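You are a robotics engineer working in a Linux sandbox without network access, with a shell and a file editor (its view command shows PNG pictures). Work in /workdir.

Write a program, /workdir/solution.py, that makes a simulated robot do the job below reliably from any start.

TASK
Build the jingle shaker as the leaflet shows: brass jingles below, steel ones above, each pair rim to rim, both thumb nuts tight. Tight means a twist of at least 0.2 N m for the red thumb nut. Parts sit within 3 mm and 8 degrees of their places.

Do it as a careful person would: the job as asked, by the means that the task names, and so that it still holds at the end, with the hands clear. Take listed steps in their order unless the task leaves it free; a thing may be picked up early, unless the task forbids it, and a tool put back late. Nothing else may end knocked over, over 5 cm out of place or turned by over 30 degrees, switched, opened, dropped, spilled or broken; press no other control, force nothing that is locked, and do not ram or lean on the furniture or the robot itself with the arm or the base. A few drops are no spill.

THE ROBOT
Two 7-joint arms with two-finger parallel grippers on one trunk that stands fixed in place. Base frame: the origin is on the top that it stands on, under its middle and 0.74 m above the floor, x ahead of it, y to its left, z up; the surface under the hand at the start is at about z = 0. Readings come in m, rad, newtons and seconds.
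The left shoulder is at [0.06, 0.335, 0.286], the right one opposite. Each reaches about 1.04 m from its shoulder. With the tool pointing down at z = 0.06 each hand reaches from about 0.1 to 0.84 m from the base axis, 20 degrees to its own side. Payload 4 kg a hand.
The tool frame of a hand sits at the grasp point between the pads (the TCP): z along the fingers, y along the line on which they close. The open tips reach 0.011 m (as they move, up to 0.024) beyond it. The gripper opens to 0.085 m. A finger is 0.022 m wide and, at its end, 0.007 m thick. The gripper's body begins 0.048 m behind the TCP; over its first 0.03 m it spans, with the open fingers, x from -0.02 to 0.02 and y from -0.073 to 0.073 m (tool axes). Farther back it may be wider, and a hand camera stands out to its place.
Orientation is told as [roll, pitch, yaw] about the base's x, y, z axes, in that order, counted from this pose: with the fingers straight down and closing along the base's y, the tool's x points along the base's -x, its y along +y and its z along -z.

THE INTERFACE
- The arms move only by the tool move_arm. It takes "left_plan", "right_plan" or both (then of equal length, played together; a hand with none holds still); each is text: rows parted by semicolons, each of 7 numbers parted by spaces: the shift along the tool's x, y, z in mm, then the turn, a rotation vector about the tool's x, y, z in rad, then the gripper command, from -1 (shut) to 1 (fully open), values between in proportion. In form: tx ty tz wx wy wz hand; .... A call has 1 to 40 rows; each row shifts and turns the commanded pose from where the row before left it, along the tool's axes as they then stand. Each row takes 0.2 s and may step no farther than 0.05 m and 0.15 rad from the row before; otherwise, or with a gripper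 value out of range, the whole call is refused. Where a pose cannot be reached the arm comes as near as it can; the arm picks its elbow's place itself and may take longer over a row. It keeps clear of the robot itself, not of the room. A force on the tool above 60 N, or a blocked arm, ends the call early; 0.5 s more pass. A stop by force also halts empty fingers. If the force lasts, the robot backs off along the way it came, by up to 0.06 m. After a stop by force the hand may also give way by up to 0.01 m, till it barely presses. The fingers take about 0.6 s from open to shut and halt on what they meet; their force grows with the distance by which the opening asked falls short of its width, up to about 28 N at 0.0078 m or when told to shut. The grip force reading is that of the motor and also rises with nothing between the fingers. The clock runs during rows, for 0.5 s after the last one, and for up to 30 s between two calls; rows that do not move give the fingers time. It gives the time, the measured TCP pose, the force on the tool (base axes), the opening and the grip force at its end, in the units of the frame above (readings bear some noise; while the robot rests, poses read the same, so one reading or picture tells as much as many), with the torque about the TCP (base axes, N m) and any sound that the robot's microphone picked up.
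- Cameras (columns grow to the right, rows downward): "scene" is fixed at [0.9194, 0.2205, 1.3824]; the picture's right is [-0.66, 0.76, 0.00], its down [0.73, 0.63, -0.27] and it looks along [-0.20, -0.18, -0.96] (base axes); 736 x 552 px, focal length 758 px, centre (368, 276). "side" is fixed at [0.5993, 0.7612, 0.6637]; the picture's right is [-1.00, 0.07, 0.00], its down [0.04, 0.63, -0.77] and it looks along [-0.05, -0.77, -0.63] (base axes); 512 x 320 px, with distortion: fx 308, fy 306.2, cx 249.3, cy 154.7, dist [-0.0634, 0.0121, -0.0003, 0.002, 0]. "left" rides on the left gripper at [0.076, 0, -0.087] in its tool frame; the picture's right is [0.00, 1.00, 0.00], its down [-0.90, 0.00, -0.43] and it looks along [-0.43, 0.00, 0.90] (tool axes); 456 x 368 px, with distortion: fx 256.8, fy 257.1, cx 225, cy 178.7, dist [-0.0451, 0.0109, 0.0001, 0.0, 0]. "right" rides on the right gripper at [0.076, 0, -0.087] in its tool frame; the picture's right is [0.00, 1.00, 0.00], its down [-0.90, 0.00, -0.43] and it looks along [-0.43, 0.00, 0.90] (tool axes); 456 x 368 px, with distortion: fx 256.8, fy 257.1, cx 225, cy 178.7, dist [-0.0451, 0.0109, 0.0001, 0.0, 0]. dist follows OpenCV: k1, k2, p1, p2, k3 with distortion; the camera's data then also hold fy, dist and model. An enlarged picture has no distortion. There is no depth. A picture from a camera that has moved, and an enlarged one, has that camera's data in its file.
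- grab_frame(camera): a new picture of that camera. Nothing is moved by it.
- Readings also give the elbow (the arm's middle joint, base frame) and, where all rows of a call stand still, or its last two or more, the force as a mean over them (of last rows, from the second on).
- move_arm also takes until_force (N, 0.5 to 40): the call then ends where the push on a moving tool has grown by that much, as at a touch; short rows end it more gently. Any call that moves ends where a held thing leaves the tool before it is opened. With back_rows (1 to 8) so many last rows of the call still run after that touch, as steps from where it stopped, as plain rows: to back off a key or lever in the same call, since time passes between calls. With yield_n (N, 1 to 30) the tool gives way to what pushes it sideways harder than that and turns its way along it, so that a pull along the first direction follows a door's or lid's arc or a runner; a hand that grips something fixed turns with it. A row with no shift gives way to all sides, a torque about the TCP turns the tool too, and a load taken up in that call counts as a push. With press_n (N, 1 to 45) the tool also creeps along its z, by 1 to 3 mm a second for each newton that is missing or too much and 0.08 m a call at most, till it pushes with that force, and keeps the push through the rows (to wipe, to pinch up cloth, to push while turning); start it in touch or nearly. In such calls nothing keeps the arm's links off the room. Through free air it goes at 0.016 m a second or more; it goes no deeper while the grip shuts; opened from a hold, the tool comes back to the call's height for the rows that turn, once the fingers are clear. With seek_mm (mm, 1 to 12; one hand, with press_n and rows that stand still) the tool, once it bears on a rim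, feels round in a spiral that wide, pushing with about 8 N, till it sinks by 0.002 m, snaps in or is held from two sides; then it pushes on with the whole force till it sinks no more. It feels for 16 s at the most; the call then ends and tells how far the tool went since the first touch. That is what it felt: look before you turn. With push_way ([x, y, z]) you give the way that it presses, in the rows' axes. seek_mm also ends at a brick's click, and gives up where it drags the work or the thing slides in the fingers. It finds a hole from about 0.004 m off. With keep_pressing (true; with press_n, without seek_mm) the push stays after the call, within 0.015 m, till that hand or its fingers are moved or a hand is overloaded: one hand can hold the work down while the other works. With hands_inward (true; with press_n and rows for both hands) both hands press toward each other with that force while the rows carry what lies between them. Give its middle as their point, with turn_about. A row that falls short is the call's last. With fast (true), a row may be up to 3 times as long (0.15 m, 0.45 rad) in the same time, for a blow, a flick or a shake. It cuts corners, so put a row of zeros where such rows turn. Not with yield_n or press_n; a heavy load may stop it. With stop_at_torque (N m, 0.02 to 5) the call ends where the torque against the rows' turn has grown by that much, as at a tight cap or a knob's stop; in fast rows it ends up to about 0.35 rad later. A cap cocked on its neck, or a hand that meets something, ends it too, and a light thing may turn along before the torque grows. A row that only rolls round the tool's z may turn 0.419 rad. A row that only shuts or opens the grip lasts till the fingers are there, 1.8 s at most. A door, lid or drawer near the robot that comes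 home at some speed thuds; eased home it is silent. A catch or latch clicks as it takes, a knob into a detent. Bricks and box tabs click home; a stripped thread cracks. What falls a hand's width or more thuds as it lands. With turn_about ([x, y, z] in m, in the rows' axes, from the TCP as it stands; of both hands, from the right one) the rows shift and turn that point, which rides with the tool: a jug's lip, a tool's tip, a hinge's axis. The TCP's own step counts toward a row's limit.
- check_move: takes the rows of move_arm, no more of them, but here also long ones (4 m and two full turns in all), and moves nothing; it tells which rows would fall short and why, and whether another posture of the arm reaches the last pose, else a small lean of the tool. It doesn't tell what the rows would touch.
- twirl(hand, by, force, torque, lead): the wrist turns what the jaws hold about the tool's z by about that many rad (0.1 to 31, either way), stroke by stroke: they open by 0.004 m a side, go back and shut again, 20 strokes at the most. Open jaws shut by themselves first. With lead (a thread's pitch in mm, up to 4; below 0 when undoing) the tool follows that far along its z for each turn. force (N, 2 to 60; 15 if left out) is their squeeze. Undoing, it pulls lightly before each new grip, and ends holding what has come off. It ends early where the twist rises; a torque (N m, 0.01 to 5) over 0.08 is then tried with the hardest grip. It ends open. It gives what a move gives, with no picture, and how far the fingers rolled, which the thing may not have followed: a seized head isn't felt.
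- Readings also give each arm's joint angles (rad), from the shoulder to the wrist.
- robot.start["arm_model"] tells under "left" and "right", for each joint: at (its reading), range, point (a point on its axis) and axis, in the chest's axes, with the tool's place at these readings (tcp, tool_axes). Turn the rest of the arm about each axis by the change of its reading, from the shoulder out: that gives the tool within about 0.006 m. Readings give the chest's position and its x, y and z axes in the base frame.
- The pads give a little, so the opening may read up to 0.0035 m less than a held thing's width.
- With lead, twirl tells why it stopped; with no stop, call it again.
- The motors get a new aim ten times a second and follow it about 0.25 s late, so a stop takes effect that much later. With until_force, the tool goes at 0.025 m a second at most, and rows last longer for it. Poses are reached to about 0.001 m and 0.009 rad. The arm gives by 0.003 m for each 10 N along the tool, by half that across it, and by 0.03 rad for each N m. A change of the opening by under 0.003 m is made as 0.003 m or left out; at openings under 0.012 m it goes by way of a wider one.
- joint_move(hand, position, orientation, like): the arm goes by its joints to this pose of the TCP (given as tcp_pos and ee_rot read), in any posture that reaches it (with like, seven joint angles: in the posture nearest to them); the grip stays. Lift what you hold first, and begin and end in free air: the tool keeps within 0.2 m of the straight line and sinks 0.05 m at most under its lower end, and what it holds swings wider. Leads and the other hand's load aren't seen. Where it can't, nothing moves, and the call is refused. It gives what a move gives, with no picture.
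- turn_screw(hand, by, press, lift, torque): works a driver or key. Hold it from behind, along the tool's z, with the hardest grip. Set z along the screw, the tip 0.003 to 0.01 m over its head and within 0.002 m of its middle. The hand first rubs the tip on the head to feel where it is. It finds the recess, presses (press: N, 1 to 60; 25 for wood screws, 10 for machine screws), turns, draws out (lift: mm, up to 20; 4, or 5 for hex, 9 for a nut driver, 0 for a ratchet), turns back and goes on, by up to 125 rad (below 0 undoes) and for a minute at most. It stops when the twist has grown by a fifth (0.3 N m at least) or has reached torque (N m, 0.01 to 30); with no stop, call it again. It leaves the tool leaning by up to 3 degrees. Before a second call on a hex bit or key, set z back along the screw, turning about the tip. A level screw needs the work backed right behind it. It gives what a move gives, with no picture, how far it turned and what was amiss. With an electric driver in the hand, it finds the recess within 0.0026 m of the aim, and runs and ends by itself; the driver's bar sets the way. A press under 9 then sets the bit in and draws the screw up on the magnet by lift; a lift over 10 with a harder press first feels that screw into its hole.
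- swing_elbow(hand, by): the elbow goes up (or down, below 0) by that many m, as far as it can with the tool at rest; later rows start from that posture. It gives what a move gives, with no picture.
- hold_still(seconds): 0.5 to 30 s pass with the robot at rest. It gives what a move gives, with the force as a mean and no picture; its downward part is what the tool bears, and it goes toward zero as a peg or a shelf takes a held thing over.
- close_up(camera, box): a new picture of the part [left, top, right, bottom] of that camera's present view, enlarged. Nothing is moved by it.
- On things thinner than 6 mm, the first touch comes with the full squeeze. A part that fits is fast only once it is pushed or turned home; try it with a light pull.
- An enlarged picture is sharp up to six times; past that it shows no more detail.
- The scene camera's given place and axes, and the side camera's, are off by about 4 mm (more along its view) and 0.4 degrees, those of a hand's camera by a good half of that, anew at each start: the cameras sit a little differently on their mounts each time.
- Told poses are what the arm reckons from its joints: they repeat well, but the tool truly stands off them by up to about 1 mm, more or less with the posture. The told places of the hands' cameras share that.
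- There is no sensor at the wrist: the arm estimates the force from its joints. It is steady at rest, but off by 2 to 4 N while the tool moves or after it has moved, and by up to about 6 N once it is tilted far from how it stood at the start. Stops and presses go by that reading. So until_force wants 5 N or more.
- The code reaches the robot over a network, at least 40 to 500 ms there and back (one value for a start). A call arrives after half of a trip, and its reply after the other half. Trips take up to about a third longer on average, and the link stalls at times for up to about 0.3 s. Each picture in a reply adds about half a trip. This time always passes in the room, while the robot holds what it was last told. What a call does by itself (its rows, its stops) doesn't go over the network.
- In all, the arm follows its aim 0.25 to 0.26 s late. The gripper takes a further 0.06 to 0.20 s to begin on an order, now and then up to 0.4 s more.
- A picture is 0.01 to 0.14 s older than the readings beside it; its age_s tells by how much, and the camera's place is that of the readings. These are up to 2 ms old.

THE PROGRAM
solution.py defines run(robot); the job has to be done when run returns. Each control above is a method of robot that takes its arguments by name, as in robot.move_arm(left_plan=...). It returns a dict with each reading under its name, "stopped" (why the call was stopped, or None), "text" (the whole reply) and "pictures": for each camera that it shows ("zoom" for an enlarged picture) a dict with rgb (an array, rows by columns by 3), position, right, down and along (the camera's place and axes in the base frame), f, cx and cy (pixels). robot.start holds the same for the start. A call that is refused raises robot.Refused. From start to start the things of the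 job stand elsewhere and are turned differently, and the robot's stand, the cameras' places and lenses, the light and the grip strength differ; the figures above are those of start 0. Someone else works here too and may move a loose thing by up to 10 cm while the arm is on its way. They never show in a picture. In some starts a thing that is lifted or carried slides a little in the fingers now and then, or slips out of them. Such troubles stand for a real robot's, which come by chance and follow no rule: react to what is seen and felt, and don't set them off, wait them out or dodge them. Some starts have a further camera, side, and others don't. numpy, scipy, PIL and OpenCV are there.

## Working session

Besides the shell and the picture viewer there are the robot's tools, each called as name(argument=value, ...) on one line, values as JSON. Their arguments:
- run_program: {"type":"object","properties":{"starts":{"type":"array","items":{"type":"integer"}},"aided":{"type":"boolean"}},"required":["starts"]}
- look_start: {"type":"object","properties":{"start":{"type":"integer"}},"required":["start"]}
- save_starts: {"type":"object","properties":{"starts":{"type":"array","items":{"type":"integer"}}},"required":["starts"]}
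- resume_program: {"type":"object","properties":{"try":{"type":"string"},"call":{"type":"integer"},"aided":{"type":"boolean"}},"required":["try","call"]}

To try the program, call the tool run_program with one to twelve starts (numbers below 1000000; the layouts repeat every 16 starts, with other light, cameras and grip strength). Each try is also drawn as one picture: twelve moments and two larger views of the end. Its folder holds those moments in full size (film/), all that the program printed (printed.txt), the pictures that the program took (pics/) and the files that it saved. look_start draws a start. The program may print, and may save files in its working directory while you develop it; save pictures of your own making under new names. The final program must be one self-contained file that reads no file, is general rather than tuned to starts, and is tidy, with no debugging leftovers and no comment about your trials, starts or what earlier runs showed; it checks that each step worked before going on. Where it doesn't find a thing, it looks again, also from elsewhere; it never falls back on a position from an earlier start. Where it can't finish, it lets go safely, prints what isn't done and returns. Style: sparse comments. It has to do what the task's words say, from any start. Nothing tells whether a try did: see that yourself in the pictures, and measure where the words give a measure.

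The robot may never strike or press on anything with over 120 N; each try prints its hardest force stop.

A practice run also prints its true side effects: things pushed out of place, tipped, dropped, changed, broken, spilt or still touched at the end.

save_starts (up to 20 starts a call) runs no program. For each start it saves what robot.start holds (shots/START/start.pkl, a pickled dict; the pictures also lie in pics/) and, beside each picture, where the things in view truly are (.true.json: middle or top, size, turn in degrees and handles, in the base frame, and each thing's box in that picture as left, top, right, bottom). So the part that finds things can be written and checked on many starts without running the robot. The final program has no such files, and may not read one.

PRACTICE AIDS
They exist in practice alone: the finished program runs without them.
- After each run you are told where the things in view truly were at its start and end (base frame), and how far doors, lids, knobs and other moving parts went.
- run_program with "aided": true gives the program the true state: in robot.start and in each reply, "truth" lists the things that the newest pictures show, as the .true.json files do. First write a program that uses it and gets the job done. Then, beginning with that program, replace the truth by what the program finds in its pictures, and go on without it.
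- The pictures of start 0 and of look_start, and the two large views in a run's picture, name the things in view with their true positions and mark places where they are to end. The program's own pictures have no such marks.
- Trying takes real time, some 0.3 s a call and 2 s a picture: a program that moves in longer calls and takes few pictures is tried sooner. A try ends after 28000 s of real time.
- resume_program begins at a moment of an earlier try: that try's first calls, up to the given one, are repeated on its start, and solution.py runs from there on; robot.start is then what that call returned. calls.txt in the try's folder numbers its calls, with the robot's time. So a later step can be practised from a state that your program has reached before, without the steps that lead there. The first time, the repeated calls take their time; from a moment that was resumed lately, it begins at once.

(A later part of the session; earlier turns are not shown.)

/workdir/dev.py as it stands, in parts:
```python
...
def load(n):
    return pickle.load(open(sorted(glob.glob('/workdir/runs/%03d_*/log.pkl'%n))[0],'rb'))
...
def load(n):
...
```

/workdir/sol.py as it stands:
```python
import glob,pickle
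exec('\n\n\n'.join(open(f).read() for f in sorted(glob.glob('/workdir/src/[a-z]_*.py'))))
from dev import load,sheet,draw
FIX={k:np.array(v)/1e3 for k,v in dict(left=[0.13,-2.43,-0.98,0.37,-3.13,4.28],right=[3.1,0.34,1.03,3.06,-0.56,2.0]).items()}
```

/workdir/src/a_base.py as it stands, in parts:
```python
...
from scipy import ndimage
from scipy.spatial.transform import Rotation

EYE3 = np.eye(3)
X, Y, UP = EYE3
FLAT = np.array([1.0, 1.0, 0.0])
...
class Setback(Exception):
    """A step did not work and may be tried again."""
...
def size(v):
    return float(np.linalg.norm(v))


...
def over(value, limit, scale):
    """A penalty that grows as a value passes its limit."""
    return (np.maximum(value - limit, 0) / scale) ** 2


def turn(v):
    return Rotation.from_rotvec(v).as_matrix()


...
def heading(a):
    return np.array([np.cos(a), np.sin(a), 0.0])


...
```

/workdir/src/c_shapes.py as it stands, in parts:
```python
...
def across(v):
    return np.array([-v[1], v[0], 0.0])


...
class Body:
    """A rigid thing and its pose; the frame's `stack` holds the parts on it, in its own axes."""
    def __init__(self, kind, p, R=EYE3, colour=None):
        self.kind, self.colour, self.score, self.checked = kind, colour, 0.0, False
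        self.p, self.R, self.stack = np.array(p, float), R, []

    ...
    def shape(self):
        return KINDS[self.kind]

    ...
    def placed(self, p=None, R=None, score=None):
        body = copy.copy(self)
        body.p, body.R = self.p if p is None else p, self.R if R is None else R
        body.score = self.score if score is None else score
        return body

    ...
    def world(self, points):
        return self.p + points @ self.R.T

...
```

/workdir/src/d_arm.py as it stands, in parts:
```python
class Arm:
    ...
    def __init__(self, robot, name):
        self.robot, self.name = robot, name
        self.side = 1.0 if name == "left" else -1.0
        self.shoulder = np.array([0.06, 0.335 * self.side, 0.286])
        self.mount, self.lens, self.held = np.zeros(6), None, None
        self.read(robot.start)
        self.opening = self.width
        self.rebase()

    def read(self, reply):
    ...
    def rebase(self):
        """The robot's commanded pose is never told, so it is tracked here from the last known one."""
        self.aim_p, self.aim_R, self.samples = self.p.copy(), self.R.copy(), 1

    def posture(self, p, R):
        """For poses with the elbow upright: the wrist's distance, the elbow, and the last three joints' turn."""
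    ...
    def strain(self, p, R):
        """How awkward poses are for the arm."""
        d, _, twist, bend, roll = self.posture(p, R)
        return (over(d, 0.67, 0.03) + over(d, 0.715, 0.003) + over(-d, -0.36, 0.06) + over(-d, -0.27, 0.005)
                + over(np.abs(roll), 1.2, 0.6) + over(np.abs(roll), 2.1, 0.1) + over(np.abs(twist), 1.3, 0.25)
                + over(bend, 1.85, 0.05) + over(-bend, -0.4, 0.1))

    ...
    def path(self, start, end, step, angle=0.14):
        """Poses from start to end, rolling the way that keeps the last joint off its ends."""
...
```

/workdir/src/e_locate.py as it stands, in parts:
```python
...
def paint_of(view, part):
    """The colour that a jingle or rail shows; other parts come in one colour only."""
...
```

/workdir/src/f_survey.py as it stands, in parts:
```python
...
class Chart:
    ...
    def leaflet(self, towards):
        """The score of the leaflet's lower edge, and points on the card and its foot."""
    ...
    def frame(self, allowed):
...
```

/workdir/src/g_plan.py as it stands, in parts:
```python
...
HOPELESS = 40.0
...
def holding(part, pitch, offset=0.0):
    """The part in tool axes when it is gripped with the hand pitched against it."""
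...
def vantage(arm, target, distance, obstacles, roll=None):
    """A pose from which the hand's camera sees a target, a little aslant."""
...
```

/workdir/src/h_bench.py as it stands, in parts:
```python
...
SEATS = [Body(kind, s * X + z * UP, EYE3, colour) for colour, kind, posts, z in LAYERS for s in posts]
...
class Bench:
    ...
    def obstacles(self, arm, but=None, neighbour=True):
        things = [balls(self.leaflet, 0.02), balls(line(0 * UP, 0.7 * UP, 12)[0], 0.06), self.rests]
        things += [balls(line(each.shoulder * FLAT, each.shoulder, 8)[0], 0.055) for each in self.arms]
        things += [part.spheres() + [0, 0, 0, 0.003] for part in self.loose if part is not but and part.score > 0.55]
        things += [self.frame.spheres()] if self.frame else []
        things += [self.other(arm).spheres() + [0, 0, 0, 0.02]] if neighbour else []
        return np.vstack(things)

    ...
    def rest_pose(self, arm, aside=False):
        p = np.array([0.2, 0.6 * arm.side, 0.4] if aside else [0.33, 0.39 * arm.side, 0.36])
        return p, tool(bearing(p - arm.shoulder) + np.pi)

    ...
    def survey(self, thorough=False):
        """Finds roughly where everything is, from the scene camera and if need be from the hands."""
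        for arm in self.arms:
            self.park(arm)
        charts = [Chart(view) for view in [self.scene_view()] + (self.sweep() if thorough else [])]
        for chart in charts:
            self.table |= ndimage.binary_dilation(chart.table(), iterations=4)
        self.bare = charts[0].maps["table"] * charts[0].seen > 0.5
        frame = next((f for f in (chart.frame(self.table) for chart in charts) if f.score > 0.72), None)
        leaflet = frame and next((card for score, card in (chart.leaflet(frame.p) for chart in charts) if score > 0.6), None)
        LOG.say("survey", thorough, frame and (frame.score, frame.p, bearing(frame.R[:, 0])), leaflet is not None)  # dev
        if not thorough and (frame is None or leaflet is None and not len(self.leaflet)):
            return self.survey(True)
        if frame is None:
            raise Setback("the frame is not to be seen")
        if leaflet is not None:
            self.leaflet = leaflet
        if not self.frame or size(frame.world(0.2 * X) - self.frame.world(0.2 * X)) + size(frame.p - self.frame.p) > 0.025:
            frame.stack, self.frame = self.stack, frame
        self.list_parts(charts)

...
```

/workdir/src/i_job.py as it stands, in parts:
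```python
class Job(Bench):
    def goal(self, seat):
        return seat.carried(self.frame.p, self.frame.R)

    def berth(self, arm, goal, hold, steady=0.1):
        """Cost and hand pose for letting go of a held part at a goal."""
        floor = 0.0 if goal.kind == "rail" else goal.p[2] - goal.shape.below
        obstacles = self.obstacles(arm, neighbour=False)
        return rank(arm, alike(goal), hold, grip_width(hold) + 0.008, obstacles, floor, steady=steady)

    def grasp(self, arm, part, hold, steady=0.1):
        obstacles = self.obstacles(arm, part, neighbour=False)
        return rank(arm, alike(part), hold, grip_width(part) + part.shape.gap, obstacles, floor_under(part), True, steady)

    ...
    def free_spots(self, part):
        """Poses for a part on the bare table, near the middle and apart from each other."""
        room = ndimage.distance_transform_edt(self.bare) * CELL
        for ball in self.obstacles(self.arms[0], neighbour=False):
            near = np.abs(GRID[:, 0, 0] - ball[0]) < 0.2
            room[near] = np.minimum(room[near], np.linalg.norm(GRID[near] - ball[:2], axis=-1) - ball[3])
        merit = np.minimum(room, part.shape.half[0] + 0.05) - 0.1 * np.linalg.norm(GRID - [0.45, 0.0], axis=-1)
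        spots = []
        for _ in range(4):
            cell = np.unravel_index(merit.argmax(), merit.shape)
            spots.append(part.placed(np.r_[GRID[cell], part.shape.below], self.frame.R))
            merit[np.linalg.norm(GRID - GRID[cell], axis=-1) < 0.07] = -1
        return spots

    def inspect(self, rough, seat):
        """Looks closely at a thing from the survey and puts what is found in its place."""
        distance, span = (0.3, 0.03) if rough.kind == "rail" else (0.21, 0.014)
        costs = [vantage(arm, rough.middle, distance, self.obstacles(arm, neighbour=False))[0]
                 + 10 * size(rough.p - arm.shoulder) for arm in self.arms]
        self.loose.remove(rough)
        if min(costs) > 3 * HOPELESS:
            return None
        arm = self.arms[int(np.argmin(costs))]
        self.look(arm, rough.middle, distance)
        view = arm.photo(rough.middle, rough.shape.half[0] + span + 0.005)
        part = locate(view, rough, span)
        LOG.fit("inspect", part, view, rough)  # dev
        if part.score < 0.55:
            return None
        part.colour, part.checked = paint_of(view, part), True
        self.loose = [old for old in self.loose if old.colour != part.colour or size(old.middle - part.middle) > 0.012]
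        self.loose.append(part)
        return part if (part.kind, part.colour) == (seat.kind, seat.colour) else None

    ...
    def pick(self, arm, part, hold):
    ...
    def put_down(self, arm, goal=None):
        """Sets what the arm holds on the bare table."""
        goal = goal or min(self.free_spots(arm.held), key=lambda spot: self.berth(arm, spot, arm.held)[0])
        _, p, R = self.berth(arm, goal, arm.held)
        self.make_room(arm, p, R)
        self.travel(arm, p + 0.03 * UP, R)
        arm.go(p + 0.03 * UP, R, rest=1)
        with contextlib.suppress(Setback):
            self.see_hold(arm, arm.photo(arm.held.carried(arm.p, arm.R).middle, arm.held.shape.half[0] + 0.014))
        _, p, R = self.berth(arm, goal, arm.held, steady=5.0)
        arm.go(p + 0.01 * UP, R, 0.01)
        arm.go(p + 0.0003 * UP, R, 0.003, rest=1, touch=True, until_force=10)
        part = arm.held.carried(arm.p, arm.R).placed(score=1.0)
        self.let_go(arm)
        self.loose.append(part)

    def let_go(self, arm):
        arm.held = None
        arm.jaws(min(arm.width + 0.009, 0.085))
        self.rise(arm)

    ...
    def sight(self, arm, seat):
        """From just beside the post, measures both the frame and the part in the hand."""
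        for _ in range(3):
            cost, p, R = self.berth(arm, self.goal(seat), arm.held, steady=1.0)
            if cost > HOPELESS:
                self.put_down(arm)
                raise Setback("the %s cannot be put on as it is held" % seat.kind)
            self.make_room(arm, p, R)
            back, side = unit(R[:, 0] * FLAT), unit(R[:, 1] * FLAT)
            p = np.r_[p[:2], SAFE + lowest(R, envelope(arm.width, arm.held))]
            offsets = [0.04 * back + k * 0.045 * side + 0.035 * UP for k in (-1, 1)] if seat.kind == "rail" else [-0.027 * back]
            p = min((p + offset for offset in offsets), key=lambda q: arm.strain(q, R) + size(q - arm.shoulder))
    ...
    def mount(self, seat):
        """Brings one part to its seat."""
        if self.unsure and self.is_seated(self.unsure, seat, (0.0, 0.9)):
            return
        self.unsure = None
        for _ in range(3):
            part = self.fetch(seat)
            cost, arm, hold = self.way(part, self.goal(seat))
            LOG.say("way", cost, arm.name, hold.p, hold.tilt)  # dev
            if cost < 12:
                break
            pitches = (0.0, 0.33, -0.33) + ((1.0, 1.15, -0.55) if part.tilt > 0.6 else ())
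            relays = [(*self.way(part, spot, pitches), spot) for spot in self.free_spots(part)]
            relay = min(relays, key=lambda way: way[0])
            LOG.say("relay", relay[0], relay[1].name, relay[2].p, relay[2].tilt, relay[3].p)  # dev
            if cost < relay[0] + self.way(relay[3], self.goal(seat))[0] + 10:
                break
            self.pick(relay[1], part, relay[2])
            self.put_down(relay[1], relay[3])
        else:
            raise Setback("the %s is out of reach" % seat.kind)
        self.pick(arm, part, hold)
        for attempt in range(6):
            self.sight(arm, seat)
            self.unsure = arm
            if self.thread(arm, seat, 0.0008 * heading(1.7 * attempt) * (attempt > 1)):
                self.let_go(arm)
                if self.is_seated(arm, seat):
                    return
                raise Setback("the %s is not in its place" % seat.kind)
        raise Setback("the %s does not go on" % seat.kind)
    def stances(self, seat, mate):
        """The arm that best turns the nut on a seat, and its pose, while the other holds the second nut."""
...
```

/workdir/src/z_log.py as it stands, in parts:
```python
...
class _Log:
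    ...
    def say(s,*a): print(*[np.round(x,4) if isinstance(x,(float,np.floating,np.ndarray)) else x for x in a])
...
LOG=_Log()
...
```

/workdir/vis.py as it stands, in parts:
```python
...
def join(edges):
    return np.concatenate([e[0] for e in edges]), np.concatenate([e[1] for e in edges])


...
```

View /tmp/a.png

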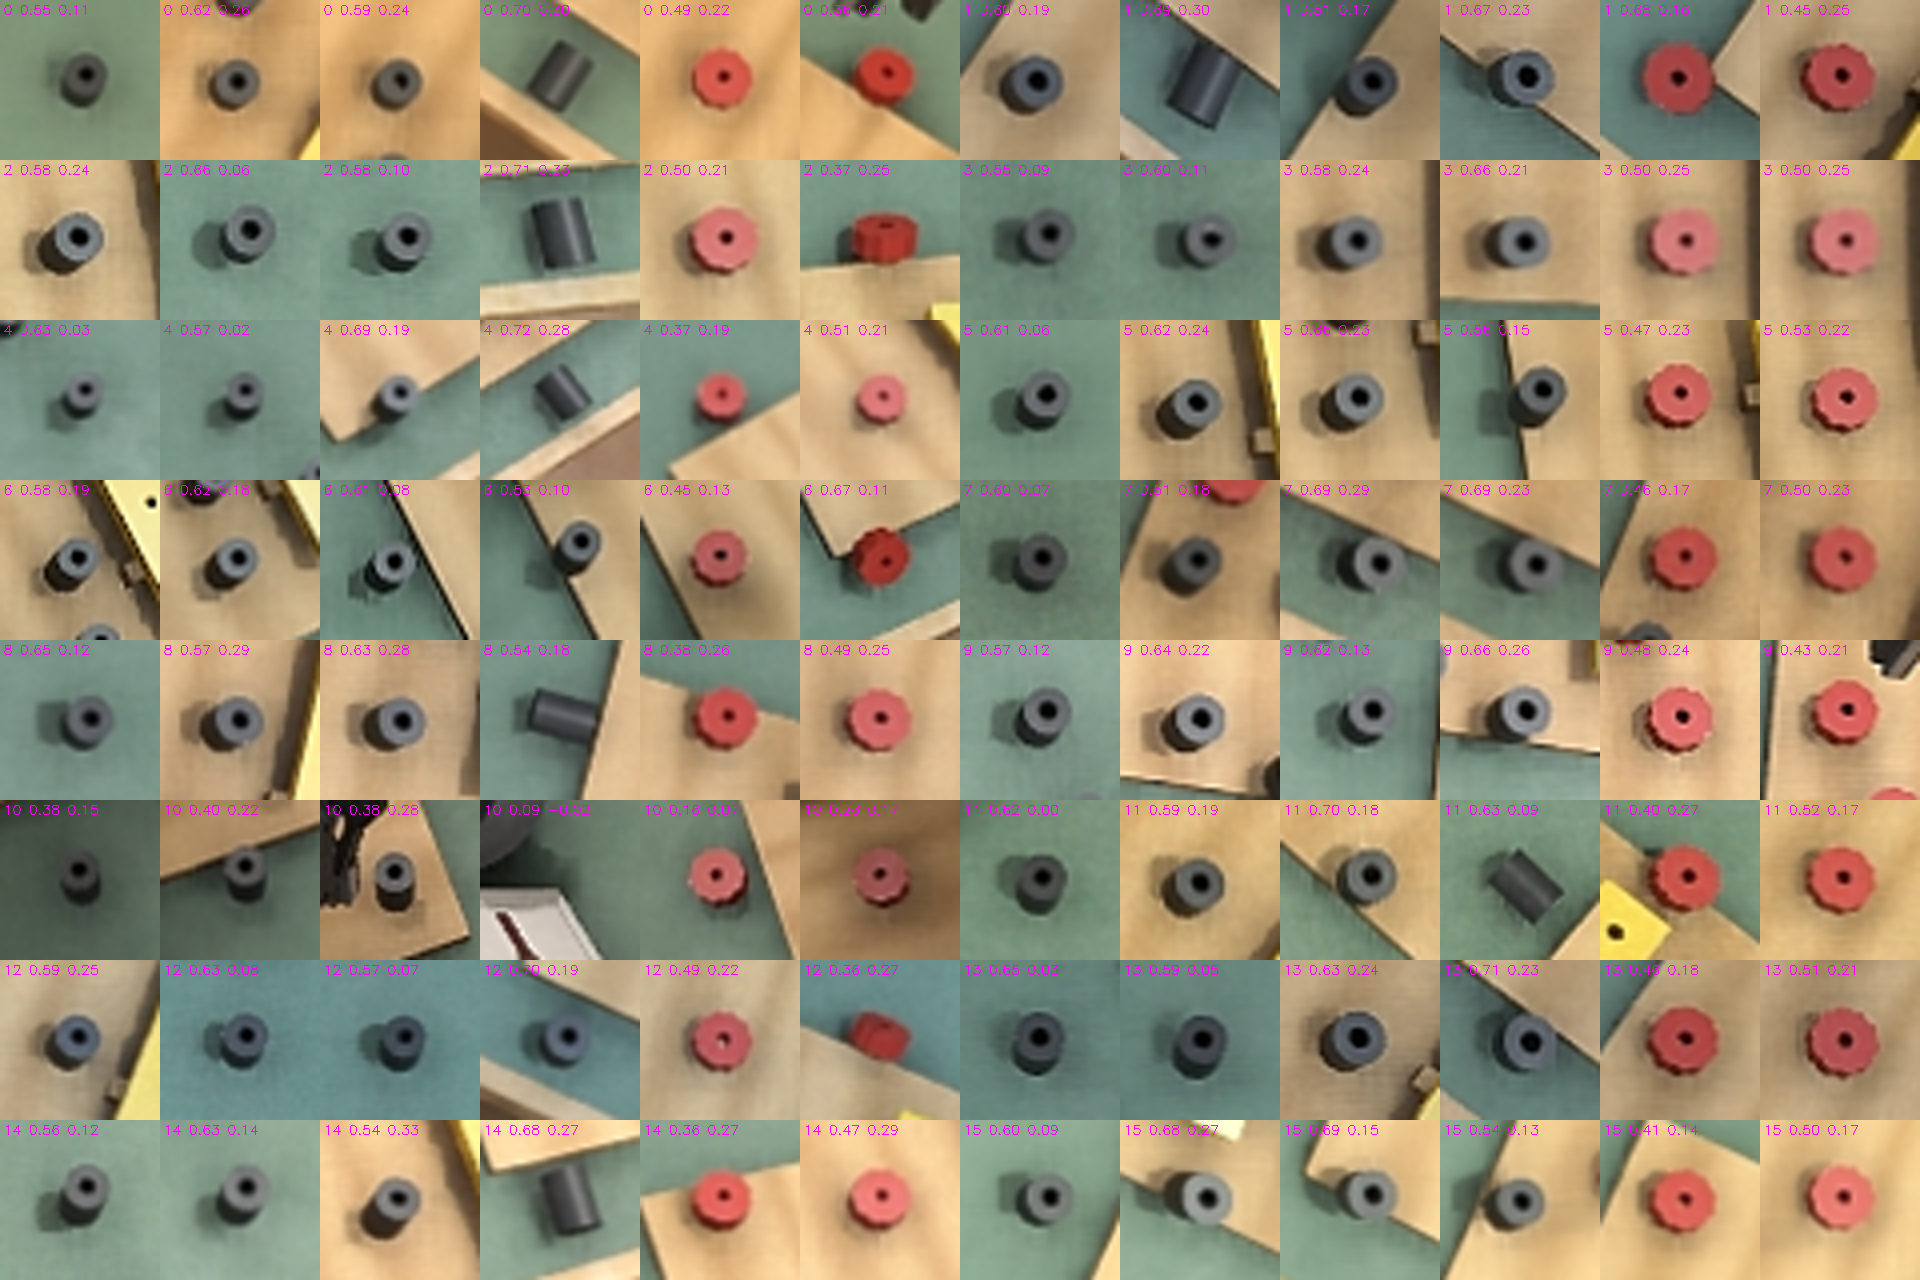

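```bash
cd /workdir; python - <<'E'
import re
def sub(f,a,b,c=1):
    s=open(f).read(); assert a in s,(f,a); open(f,'w').write(s.replace(a,b,c))
sub('src/a_base.py','from scipy.spatial.transform','from scipy.spatial.distance import cdist\nfrom scipy.spatial.transform')
sub('src/d_arm.py','self.mount, self.lens, self.held = np.zeros(6), None, None','self.mount, self.lens, self.held, self.hazards = np.zeros(6), None, None, np.zeros((0, 3))')
sub('src/d_arm.py','''        """How awkward poses are for the arm."""
        d, _, twist, bend, roll = self.posture(p, R)
        return (over(d, 0.67, 0.03)''','''        """How awkward poses are for the arm, and how near they bring its links to a hazard."""
        d, elbow, twist, bend, roll = self.posture(p, R)
        t = np.linspace(0, 1, 12).reshape(-1, *[1] * elbow.ndim)
        links = np.concatenate([elbow + t * (end - elbow) for end in (self.shoulder, p - self.WRIST * R[..., 2])])
        gap = cdist(links.reshape(-1, 3), self.hazards).min(1, initial=1.0).reshape(links.shape[:-1]).min(0) - 0.048
        return (over(-gap, -0.04, 0.01) + over(-gap, -0.015, 0.001) + over(d, 0.67, 0.03)''')
sub('src/d_arm.py',''' + over(d, 0.715, 0.003) + over(-d, -0.36, 0.06) + over(-d, -0.27, 0.005)
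''',''' + over(d, 0.715, 0.003)
                + over(-d, -0.36, 0.06) + over(-d, -0.27, 0.005)
''')
sub('src/h_bench.py','''            self.leaflet = leaflet
''','''            self.leaflet = leaflet
            for arm in self.arms:
                arm.hazards = leaflet[leaflet[:, 2] > 0.1]
''')
sub('src/c_shapes.py','self.kind, self.colour, self.score, self.checked = kind, colour, 0.0, False','self.kind, self.colour, self.score, self.checked, self.laid = kind, colour, 0.0, False, False')
s=open('src/i_job.py').read()
a=s.index('            cost, arm, hold = self.way(part, self.goal(seat))\n'); b=s.index('        else:\n            raise Setback("the %s is out of reach"')
s=s[:a]+'''            arm, hold, spot = self.next_carry(part, self.goal(seat))
            self.pick(arm, part, hold)
            if spot is None:
                break
            self.put_down(arm, spot)
'''+s[b:]
s=s.replace('''            raise Setback("the %s is out of reach" % seat.kind)
        self.pick(arm, part, hold)
''','''            raise Setback("the %s is out of reach" % seat.kind)
''').replace("        for _ in range(3):\n            part = self.fetch","        for _ in range(4):\n            part = self.fetch")
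s=s.replace('''    def inspect(self''','''    def next_carry(self, part, goal):
        """The arm and hold for a part's next carry, and a spot on the table if it can't go straight to its goal."""
        cost, arm, hold = self.way(part, goal)
        LOG.say("way", cost, arm.name, hold.p, hold.tilt)  # dev
        if cost < 10:
            return arm, hold, None
        spots, steep = self.free_spots(part), (1.0, 1.15, -1.0, -0.55)
        if part.kind == "spacer" and part.tilt > 1.2 and not part.laid:
            lying = [(spot.placed(spot.p * FLAT + 0.01 * UP + 0.013 * across(heading(a)), turn(-np.pi / 2 * heading(a))), spot)
                     for spot in spots for a in np.arange(6) * np.pi / 6]
            relays = [(self.way(*pair, steep[:2])[0], self.way(part, pair[0], (1.57,)), pair[0]) for pair in lying]
        else:
            pitches = (0.0, 0.33, -0.33, 0.6) + (steep if part.tilt > 0.6 else ())
            relays = [(self.way(spot, goal)[0], self.way(part, spot, pitches), spot) for spot in spots]
        onward, way, spot = min(relays, key=lambda relay: relay[0] + relay[1][0])
        LOG.say("relay", way[0], onward, way[1].name, way[2].p, way[2].tilt, spot.p, spot.R[:, 2])  # dev
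        if min(cost, way[0]) > 2 * HOPELESS:
            raise Setback("the %s cannot be reached" % part.kind)
        return (arm, hold, None) if cost < way[0] + onward + 5 else (*way[1:], spot)

    def inspect(self''',1)
s=s.replace('''        self.let_go(arm)
        self.loose.append(part)''','''        part.laid = True
        self.let_go(arm)
        self.loose.append(part)''')
s=s.replace("part.colour, part.checked = paint_of(view, part), True","part.colour, part.checked, part.laid = paint_of(view, part), True, rough.laid")
open('src/i_job.py','w').write(s)
E
cat > /tmp/dry.py <<'E'
import sys,time,json; sys.path.insert(0,'/workdir')
from sol import *
class R:
    class Refused(Exception): pass
L=pickle.load(open('/tmp/layouts.pkl','rb'))
LY={0:((0.70,0.30),0.1),1:((0.69,0.30),0.0),2:((0.71,0.33),0.2),4:((0.72,0.28),0.1),8:((0.54,0.18),1.4),11:((0.63,0.09),1.5),14:((0.68,0.27),0.2)}
NT={0:((0.35,0.21),0.55,3.2),2:((0.37,0.25),1.05,3.2),12:((0.36,0.27),1.05,3.2),6:((0.67,0.11),0.5,0)}
said=[]
LOG.say=lambda *a:said.append(a)
def setup(s):
    r=R(); r.start=pickle.load(open('shots/%d/start.pkl'%s,'rb')); J=Job(r); l=L[s]
    J.frame=Body('frame',*l['frame']); J.frame.stack=J.stack; J.leaflet=l['leaflet']; J.rests=l['rests']; J.bare=l['bare']; J.table=l['table']
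    for a in J.arms:
        a.hazards=J.leaflet[J.leaflet[:,2]>0.1]; a.p,a.R=J.rest_pose(a); a.rebase(); a.elbow=a.posture(a.p,a.R)[1]; a.opening=a.width=0.05
    for t in json.load(open('shots/%d/pics/000_scene.true.json'%s))['things']:
        if 'jingle' in t['name'] and 'leaf' not in t['name']:
            k='dome' if t['tilt']>90 else 'cup'
            J.loose.append(Body(k,[*t['centre'][:2],0.02 if k=='dome' else 0.0273],EYE3,t['name'].split()[0]))
    for c,n in (('black',4),('red',2),('yellow',1),('green',1)):
        for k,cc,p,Rr,sc in [b for b in l['loose'] if b[1]==c and b[4]>0.6][:n]:
            b=Body(k,p,Rr,c); b.p[2]={'black':0.026,'red':0.015}.get(c,0.031)+(0.009 if c in('black','red') and abs(p[1]-0.24)<0.08 and p[0]<0.68 else 0)
            if c=='black' and s in LY and size(p[:2]-LY[s][0])<0.02:
                ax=heading(LY[s][1]); b=Body(k,np.r_[p[:2],0.01]+0.013*ax,turn(np.pi/2*across(ax)),c)
            if c=='red' and s in NT and size(p[:2]-NT[s][0])<0.02:
                b=Body(k,np.r_[p[:2],0.019],turn(NT[s][1]*across(heading(NT[s][2]))),c)
            J.loose.append(b)
    for b in J.loose: b.score=1
    return J
if __name__=='__main__':
  for s in eval(sys.argv[1]):
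    J=setup(s); t=time.time(); out=[]
    cal=[vantage(a,J.frame.world(0.05*UP),0.26,J.obstacles(a,neighbour=False),roll)[0] for a in J.arms for roll in (-1.4,0,1.4)]
    for seat in SEATS:
        c=[b for b in J.loose if (b.kind,b.colour)==(seat.kind,seat.colour)]
        if not c: out.append('-'); J.stack.append(seat); continue
        b=min(c,key=lambda b:size(b.p-J.frame.p)); txt=seat.kind[0]+':'
        vc=min(vantage(a,b.middle,0.3 if b.kind=='rail' else 0.21,J.obstacles(a,neighbour=False))[0] for a in J.arms)
        if vc>3: txt+='v%.0f '%vc
        for _ in range(4):
            said.clear()
            try: arm,hold,spot=J.next_carry(b,J.goal(seat))
            except Setback as e: txt+='FAIL(%.0f,%.0f)'%(said[0][1],said[1][1]); break
            J.loose.remove(b)
            if spot is None: txt+='%s%.1f'%(arm.name[0],said[0][1])+('p%.2f'%(np.pi-hold.tilt) if np.pi-hold.tilt>0.01 and hold.tilt>0.01 else ''); break
            txt+='(%.0f)%s%.1fp%.2f>'%(said[0][1],arm.name[0],said[1][1],np.pi-hold.tilt); b=spot; b.laid=True; b.score=1; J.loose.append(b)
        out.append(txt); J.stack.append(seat)
    st=[]
    for nuts in (J.stack[-2:],J.stack[:-3:-1]):
        said.clear(); J.stances(*nuts); st.append(min(said[0][1]))
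    print(s,'cal',np.round(cal,1),' '.join(out),st,'t%.0f'%(time.time()-t),flush=True)
E
(python /tmp/dry.py "range(0,16,2)" > /tmp/d0.txt 2>&1 &) ; python /tmp/dry.py "range(1,16,2)" > /tmp/d1.txt 2>&1; sleep 45; cat /tmp/d0.txt /tmp/d1.txt
```

```text
0 cal [0.1 0.  0.1 0.1 0.1 0.1] c:r0.1 c:r0.1 c:r0.1 d:r0.1 d:r0.0 d:r0.0 s:l0.0 s:l0.2p0.17 r:l0.0 c:r0.0 c:r0.0 c:r0.0 d:r0.0 d:r0.0 d:r0.0 s:l0.0 s:(172)l2.1p1.57>(238)l30.1p1.15>r0.0 r:l0.0 n:l0.0 n:r0.4p0.17 [(np.float64(0.3), 'left'), (np.float64(0.1), 'right')] t12
2 cal [0.3 0.3 0.3 0.1 0.  0.1] c:r0.1 c:r0.1 c:r0.0 d:r0.1 d:r0.0 d:r0.0 s:l0.2p0.17 s:l0.1 r:l0.1 c:r0.0 c:r0.0 c:r0.0 d:r0.0 d:r0.0 d:r0.0 s:l0.2p0.17 s:(211)l2.1p1.57>(54)l14.1p0.55>r0.0 r:l0.1 n:l0.3p0.17 n:r1.9p0.50 [(np.float64(0.0), 'right'), (np.float64(0.0), 'left')] t12
4 cal [0.3 0.3 0.3 0.1 0.  0.1] c:r0.2p0.17 c:r0.1 c:r0.0 d:r0.0 d:r0.0 d:r0.0 s:l0.0 s:l0.1p0.17 r:l0.1 c:r0.0 c:r0.0 c:r0.0 d:r0.0 d:r0.0 d:r0.0 s:l0.0 s:(161)l2.2p1.57>(45)r14.8p0.55>r0.0 r:l0.1 n:l0.0 n:r0.0 [(np.float64(0.4), 'left'), (np.float64(0.3), 'right')] t12
6 cal [0.1 0.  0.1 0.2 0.2 0.2] c:r0.2 c:r0.3 c:r0.4p0.17 d:r0.2 d:r0.3 d:r0.4 s:l0.1 s:l0.1 r:l0.3p0.17 c:r0.2 c:r0.2 c:r0.3 d:r0.3p0.17 d:r0.4p0.17 d:r0.4p0.17 s:l0.0 s:l0.0 r:l0.3p0.17 n:l0.0 n:l1.2p0.50 [(np.float64(0.4), 'right'), (np.float64(0.2), 'left')] t3
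8 cal [0.1 0.  0.1 0.1 0.1 0.1] c:r0.1 c:r0.0 c:r0.0 d:r0.0 d:r0.0 d:r0.0 s:l0.0 s:(263)l2.4p1.57>(238)l17.1p1.00>r0.0 r:l0.1 c:r0.0 c:r0.0 c:r0.0 d:r0.0 d:r0.0 d:r0.0 s:l0.0 s:l0.1p0.17 r:l0.0 n:l0.0 n:r0.1p0.17 [(np.float64(0.4), 'left'), (np.float64(0.1), 'right')] t12
10 cal [0.1 0.1 0.1 0.3 0.  0.3] c:r0.5p0.33 c:r0.7p0.33 c:r4.1p0.33 d:r0.2p0.17 d:r0.1p0.17 d:r1.1p0.33 s:l0.0 s:l0.1 r:r0.1 c:r0.1 c:r0.0 c:r0.2p0.17 d:r0.1 d:r0.0 d:r0.0 - - r:r3.6 n:r0.2p0.17 n:r0.0 [(np.float64(0.2), 'left'), (np.float64(0.3), 'right')] t4
12 cal [1.  0.3 1.  0.2 0.  0.3] c:r0.0 c:r0.0 c:r0.0 d:r0.0 d:r0.0 d:r0.0 s:r0.1 s:l0.0 r:l0.4 c:r0.0 c:r0.0 c:r0.0 d:r0.1p0.17 d:r0.1p0.17 d:r0.0 s:l0.5p0.33 s:l0.0 r:l0.4 n:r0.5p0.33 n:(11)r3.3p0.55>r0.0 [(np.float64(0.1), 'right'), (np.float64(0.3), 'left')] t6
14 cal [0.1 0.1 0.1 0.1 0.  0.1] c:r0.0 c:r0.0 c:r0.2p0.17 d:r0.0 d:r0.0 d:r0.1 s:l0.0 s:l0.0 r:l0.1 c:r0.0 c:r0.0 c:r0.0 d:r0.0 d:r0.0 d:r0.0 s:l0.0 s:(147)l2.2p1.57>(250)l18.6p0.55>l0.0 r:l0.1 n:l0.0 n:l0.2p0.17 [(np.float64(0.2), 'right'), (np.float64(0.1), 'left')] t11
1 cal [0.1 0.1 0.1 0.1 0.1 0.1] c:r0.0 c:r0.0 c:r0.0 d:r0.0 d:r0.0 d:r0.0 s:l0.0 s:l0.0 r:l0.1 c:r0.0 c:r0.0 c:r0.0 d:r0.0 d:r0.0 d:r0.0 s:l0.0 s:(165)l2.2p1.57>(276)l28.5p1.00>l0.0 r:l0.1 n:l0.0 n:l0.0 [(np.float64(0.2), 'left'), (np.float64(0.5), 'right')] t12
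3 cal [0.4 0.3 0.3 0.1 0.1 0.1] c:r0.0 c:r0.0 c:r0.0 d:r0.0 d:r0.0 d:r0.0 s:r0.0 s:l0.2p0.17 r:l0.8p0.17 c:r0.0 c:r0.0 c:r0.0 d:r0.2p0.17 d:r0.2p0.17 d:r0.2p0.17 s:r1.2p0.50 s:l0.0 r:l0.4p0.17 n:r0.5p0.33 - [(np.float64(0.1), 'right'), (np.float64(0.3), 'left')] t3
5 cal [1.2 0.5 1.2 0.3 0.  0.3] c:r0.0 c:r0.0 c:r0.0 d:r0.0 d:r0.0 d:r0.0 s:r0.1p0.17 s:l0.2p0.17 r:l1.7p0.17 c:r0.0 c:r0.0 c:r0.0 d:r0.0 d:r0.0 d:r0.0 s:r1.3p0.50 s:l0.2p0.17 r:l1.0p0.17 n:r0.5p0.33 n:l0.1 [(np.float64(0.2), 'right'), (np.float64(1.2), 'left')] t4
7 cal [0.1 0.  0.1 0.1 0.1 0.1] c:r0.1 c:r0.1 c:r0.1 d:r0.1 d:r0.1 d:r0.1 s:l0.0 s:l0.0 r:l0.1 c:r0.1 c:r0.1 c:r0.1 d:r0.1 d:r0.0 d:r0.1 s:l0.0 s:l0.0 r:l0.1 n:l0.1 n:l0.0 [(np.float64(0.1), 'left'), (np.float64(0.0), 'right')] t3
9 cal [0.1 0.1 0.1 0.1 0.1 0.1] c:r0.0 c:r0.0 c:r0.0 d:r0.0 d:r0.0 d:r0.0 s:r0.1p0.17 s:l0.2p0.17 r:l0.5 c:r0.0 c:r0.0 c:r0.0 d:r0.0 d:r0.1 d:r0.0 s:l0.1p0.17 s:l0.1 r:l0.2 n:l0.1 n:l0.0 [(np.float64(0.2), 'left'), (np.float64(0.4), 'right')] t3
11 cal [0.2 0.  0.2 0.3 0.6 0.5] c:r1.1p0.17 c:r1.1p0.17 c:r1.3p0.17 d:r0.9p0.17 d:r1.0p0.17 d:r1.2p0.17 s:l0.1p0.17 s:(124)l2.2p1.57>(259)l32.1p1.00>l0.2p0.17 r:l0.1 c:r0.6p0.17 c:r0.8p0.17 c:r1.0p0.17 d:l0.5p0.33 d:r1.1 d:r1.3p0.17 s:l0.0 s:l0.1p0.17 r:l0.1 n:l0.0 n:l1.2p0.33 [(np.float64(1.0), 'right'), (np.float64(1.5), 'left')] t13
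13 cal [0.3 0.3 0.2 0.2 0.  0.1] c:r0.0 c:r0.0 c:r0.0 d:r0.0 d:r0.0 d:r0.0 s:r0.1 s:l0.2p0.17 r:l0.1 c:r0.0 c:r0.0 c:r0.0 d:r0.0 d:r0.0 d:r0.1 s:l0.2p0.17 s:l0.1p0.17 r:l0.1 n:r0.2p0.17 n:l0.0 [(np.float64(0.3), 'right'), (np.float64(1.2), 'left')] t3
15 cal [0.3 0.4 0.2 0.1 0.1 0.1] c:r0.1 c:r0.0 c:r0.0 d:r0.0 d:r0.0 d:r0.0 s:r0.2p0.17 s:l0.0 r:l0.1 c:r0.0 c:r0.0 c:r0.0 d:r0.0 d:r0.0 d:r0.0 s:l0.5p0.33 s:l0.0 r:l0.1 n:r0.4p0.17 n:l0.1 [(np.float64(0.5), 'right'), (np.float64(0.9), 'left')] t3
```

```bash
cd /workdir; cat > /tmp/t.py <<'E'
exec(open('/tmp/dry.py').read().split("if __name__")[0])
J=setup(0)
J.stack+=SEATS[:16]; J.loose=[b for b in J.loose if b.kind in('nut',) or b.colour=='green']
spots=J.free_spots(Body('spacer',0*UP,EYE3,'black'))
for spot in spots:
  print('spot',spot.p)
  for a in np.arange(12)*np.pi/12:
    ly=spot.placed(spot.p*FLAT+0.01*UP+0.013*across(heading(a)),turn(-np.pi/2*heading(a)))
    res=[]
    for arm in J.arms:
      for pitch in (0.55,-0.55,0.7,-0.7,1.0,-1.0,1.15,-1.15):
        h=holding(ly,pitch); g=J.grasp(arm,ly,h); b=J.berth(arm,spot,h)
        res.append((g[0]+b[0],arm.name,pitch,g,b,arm))
    c,n,pitch,g,b,arm=min(res,key=lambda r:r[0])
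    f=lambda g:'c%.1f z%.3f pit%.2f '%(g[0],g[1][2],np.arcsin(g[2][2,0]))+str(np.round([arm.posture(g[1],g[2])[i] for i in (0,2,3,4)],2))
    print('  %.2f'%a,n,pitch,f(g),f(b))
E
python /tmp/t.py
```

```text
spot [ 0.415 -0.075  0.026]
  0.00 right -0.7 c31.0 z0.031 pit0.72 [0.47 1.02 1.13 2.16] c2.1 z0.030 pit-0.70 [ 0.5   0.7   1.06 -0.55]
  0.26 right -0.7 c21.0 z0.029 pit0.83 [0.48 0.94 1.1  2.4 ] c2.1 z0.030 pit-0.70 [ 0.5   0.7   1.06 -0.55]
  0.52 right -0.7 c17.1 z0.029 pit0.83 [0.54 0.74 1.27 2.34] c2.1 z0.030 pit-0.70 [ 0.5   0.7   1.06 -0.55]
  0.79 right -0.7 c19.7 z0.029 pit0.83 [0.59 0.58 1.46 2.33] c2.1 z0.030 pit-0.70 [ 0.5   0.7   1.06 -0.55]
  1.05 right 1.15 c0.8 z0.028 pit-0.42 [ 0.51  0.4   0.96 -0.62] c47.7 z0.023 pit1.15 [0.57 0.81 1.49 2.74]
  1.31 right 1.15 c0.7 z0.028 pit-0.42 [ 0.54  0.3   1.07 -0.5 ] c47.7 z0.023 pit1.15 [0.57 0.81 1.49 2.74]
  1.57 right 1.15 c11.6 z0.033 pit-0.36 [0.5  0.67 1.04 0.38] c47.7 z0.023 pit1.15 [0.57 0.81 1.49 2.74]
  1.83 right 1.15 c61.1 z0.033 pit-0.36 [0.55 0.52 1.2  0.42] c47.7 z0.023 pit1.15 [0.57 0.81 1.49 2.74]
  2.09 right 1.15 c27.9 z0.032 pit-0.41 [0.58 0.23 1.26 0.23] c47.7 z0.023 pit1.15 [0.57 0.81 1.49 2.74]
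  2.36 right 1.15 c20.8 z0.033 pit-0.36 [ 0.37  1.38  0.67 -1.33] c47.7 z0.023 pit1.15 [0.57 0.81 1.49 2.74]
  2.62 right 1.0 c8.5 z0.031 pit-0.55 [ 0.33  1.71  0.59 -0.72] c43.8 z0.026 pit1.00 [0.55 0.78 1.35 2.71]
  2.88 right -0.7 c37.9 z0.031 pit0.72 [0.4  1.32 1.   2.35] c2.1 z0.030 pit-0.70 [ 0.5   0.7   1.06 -0.55]
spot [0.4825 0.095  0.026 ]
  0.00 left -0.7 c18.0 z0.029 pit0.83 [ 0.48 -1.07  1.05 -2.35] c2.1 z0.030 pit-0.70 [ 0.66 -0.31  1.64  0.42]
  0.26 right 1.0 c5.6 z0.031 pit-0.55 [ 0.66 -0.57  1.37  0.46] c12.5 z0.026 pit1.00 [ 0.62 -0.99  1.33 -2.39]
  0.52 right 1.0 c1.1 z0.028 pit-0.57 [ 0.67 -0.49  1.43  0.89] c12.5 z0.026 pit1.00 [ 0.62 -0.99  1.33 -2.39]
  0.79 right -0.7 c8.9 z0.025 pit0.87 [ 0.66 -0.79  1.43 -2.29] c2.3 z0.030 pit-0.70 [ 0.67  0.61  1.47 -0.88]
  1.05 right -0.7 c9.5 z0.029 pit0.83 [ 0.65 -0.83  1.41 -1.97] c2.3 z0.030 pit-0.70 [ 0.67  0.61  1.47 -0.88]
  1.31 right -0.7 c9.8 z0.029 pit0.83 [ 0.58 -1.02  1.15 -2.04] c2.3 z0.030 pit-0.70 [ 0.67  0.61  1.47 -0.88]
  1.57 right 1.0 c6.4 z0.031 pit-0.55 [ 0.56 -0.85  0.88  1.48] c12.5 z0.026 pit1.00 [ 0.62 -0.99  1.33 -2.39]
  1.83 right 1.0 c6.7 z0.031 pit-0.55 [ 0.51 -1.09  0.67  1.47] c12.5 z0.026 pit1.00 [ 0.62 -0.99  1.33 -2.39]
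  2.09 left -0.7 c25.3 z0.029 pit0.83 [ 0.69 -0.44  1.87 -2.31] c2.1 z0.030 pit-0.70 [ 0.66 -0.31  1.64  0.42]
  2.36 left -0.55 c15.3 z0.027 pit0.97 [ 0.67 -0.63  1.76 -2.27] c0.0 z0.031 pit-0.55 [ 0.65 -0.07  1.58  0.12]
  2.62 left -0.7 c12.6 z0.029 pit0.83 [ 0.6  -0.68  1.44 -2.23] c2.1 z0.030 pit-0.70 [ 0.66 -0.31  1.64  0.42]
  2.88 left -0.7 c13.6 z0.029 pit0.83 [ 0.54 -0.84  1.23 -2.26] c2.1 z0.030 pit-0.70 [ 0.66 -0.31  1.64  0.42]
spot [ 0.4725 -0.115   0.026 ]
  0.00 right -0.7 c20.1 z0.029 pit0.83 [0.47 1.05 1.05 2.39] c2.1 z0.030 pit-0.70 [ 0.6   0.47  1.37 -0.53]
  0.26 right -0.7 c15.1 z0.029 pit0.83 [0.53 0.82 1.23 2.3 ] c2.1 z0.030 pit-0.70 [ 0.6   0.47  1.37 -0.53]
  0.52 right -0.7 c14.1 z0.029 pit0.83 [0.59 0.66 1.42 2.27] c2.1 z0.030 pit-0.70 [ 0.6   0.47  1.37 -0.53]
  0.79 right -0.7 c15.0 z0.029 pit0.83 [0.64 0.53 1.62 2.3 ] c2.1 z0.030 pit-0.70 [ 0.6   0.47  1.37 -0.53]
  1.05 right 1.15 c0.3 z0.028 pit-0.42 [ 0.55  0.34  1.08 -0.59] c31.5 z0.023 pit1.15 [0.68 0.64 1.88 2.6 ]
  1.31 right 1.15 c0.5 z0.028 pit-0.42 [ 0.58  0.25  1.18 -0.45] c31.5 z0.023 pit1.15 [0.68 0.64 1.88 2.6 ]
  1.57 right 1.15 c0.3 z0.028 pit-0.42 [ 0.59  0.16  1.26 -0.3 ] c31.5 z0.023 pit1.15 [0.68 0.64 1.88 2.6 ]
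  1.83 right 1.15 c11.7 z0.033 pit-0.36 [0.59 0.45 1.35 0.41] c31.5 z0.023 pit1.15 [0.68 0.64 1.88 2.6 ]
  2.09 right 1.15 c10.0 z0.032 pit-0.41 [ 0.34  1.89  0.36 -1.08] c31.5 z0.023 pit1.15 [0.68 0.64 1.88 2.6 ]
  2.36 right 1.15 c5.9 z0.032 pit-0.41 [ 0.38  1.37  0.45 -1.3 ] c31.5 z0.023 pit1.15 [0.68 0.64 1.88 2.6 ]
  2.62 right 1.15 c3.4 z0.028 pit-0.42 [ 0.36  1.63  0.29 -0.79] c31.5 z0.023 pit1.15 [0.68 0.64 1.88 2.6 ]
  2.88 right 1.15 c0.7 z0.028 pit-0.42 [ 0.39  1.19  0.4  -0.94] c31.5 z0.023 pit1.15 [0.68 0.64 1.88 2.6 ]
spot [0.5625 0.04   0.026 ]
  0.00 left 1.15 c0.8 z0.028 pit-0.42 [ 0.53 -0.67  0.68  1.35] c11.0 z0.023 pit1.15 [ 0.68 -0.92  1.7  -2.36]
  0.26 left 1.0 c1.0 z0.028 pit-0.57 [ 0.47 -1.21  0.52  1.01] c10.9 z0.026 pit1.00 [ 0.67 -0.84  1.56 -2.36]
  0.52 left 1.0 c2.7 z0.028 pit-0.57 [ 0.44 -1.64  0.37  0.86] c10.9 z0.026 pit1.00 [ 0.67 -0.84  1.56 -2.36]
  0.79 right -0.7 c7.5 z0.025 pit0.87 [ 0.64 -0.87  1.31 -2.25] c2.1 z0.030 pit-0.70 [ 0.65 -0.71  1.26  0.98]
  1.05 right -0.7 c9.4 z0.029 pit0.83 [ 0.63 -0.92  1.28 -1.94] c2.1 z0.030 pit-0.70 [ 0.65 -0.71  1.26  0.98]
  1.31 right -0.7 c9.8 z0.029 pit0.83 [ 0.57 -1.15  1.03 -2.04] c2.1 z0.030 pit-0.70 [ 0.65 -0.71  1.26  0.98]
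  1.57 left 1.15 c4.7 z0.032 pit-0.41 [ 0.68 -0.37  1.47  0.17] c11.0 z0.023 pit1.15 [ 0.68 -0.92  1.7  -2.36]
  1.83 left 1.15 c1.4 z0.028 pit-0.42 [ 0.69 -0.25  1.52  0.59] c11.0 z0.023 pit1.15 [ 0.68 -0.92  1.7  -2.36]
  2.09 left 1.15 c0.4 z0.028 pit-0.42 [ 0.66 -0.33  1.37  0.76] c11.0 z0.023 pit1.15 [ 0.68 -0.92  1.7  -2.36]
  2.36 left -0.55 c10.9 z0.023 pit1.02 [ 0.72 -0.78  1.84 -2.28] c0.1 z0.031 pit-0.55 [ 0.66 -0.46  1.39  0.83]
  2.62 left 1.15 c0.3 z0.028 pit-0.42 [ 0.6  -0.48  1.03  1.06] c11.0 z0.023 pit1.15 [ 0.68 -0.92  1.7  -2.36]
  2.88 left 1.15 c0.4 z0.028 pit-0.42 [ 0.56 -0.57  0.85  1.21] c11.0 z0.023 pit1.15 [ 0.68 -0.92  1.7  -2.36]
```

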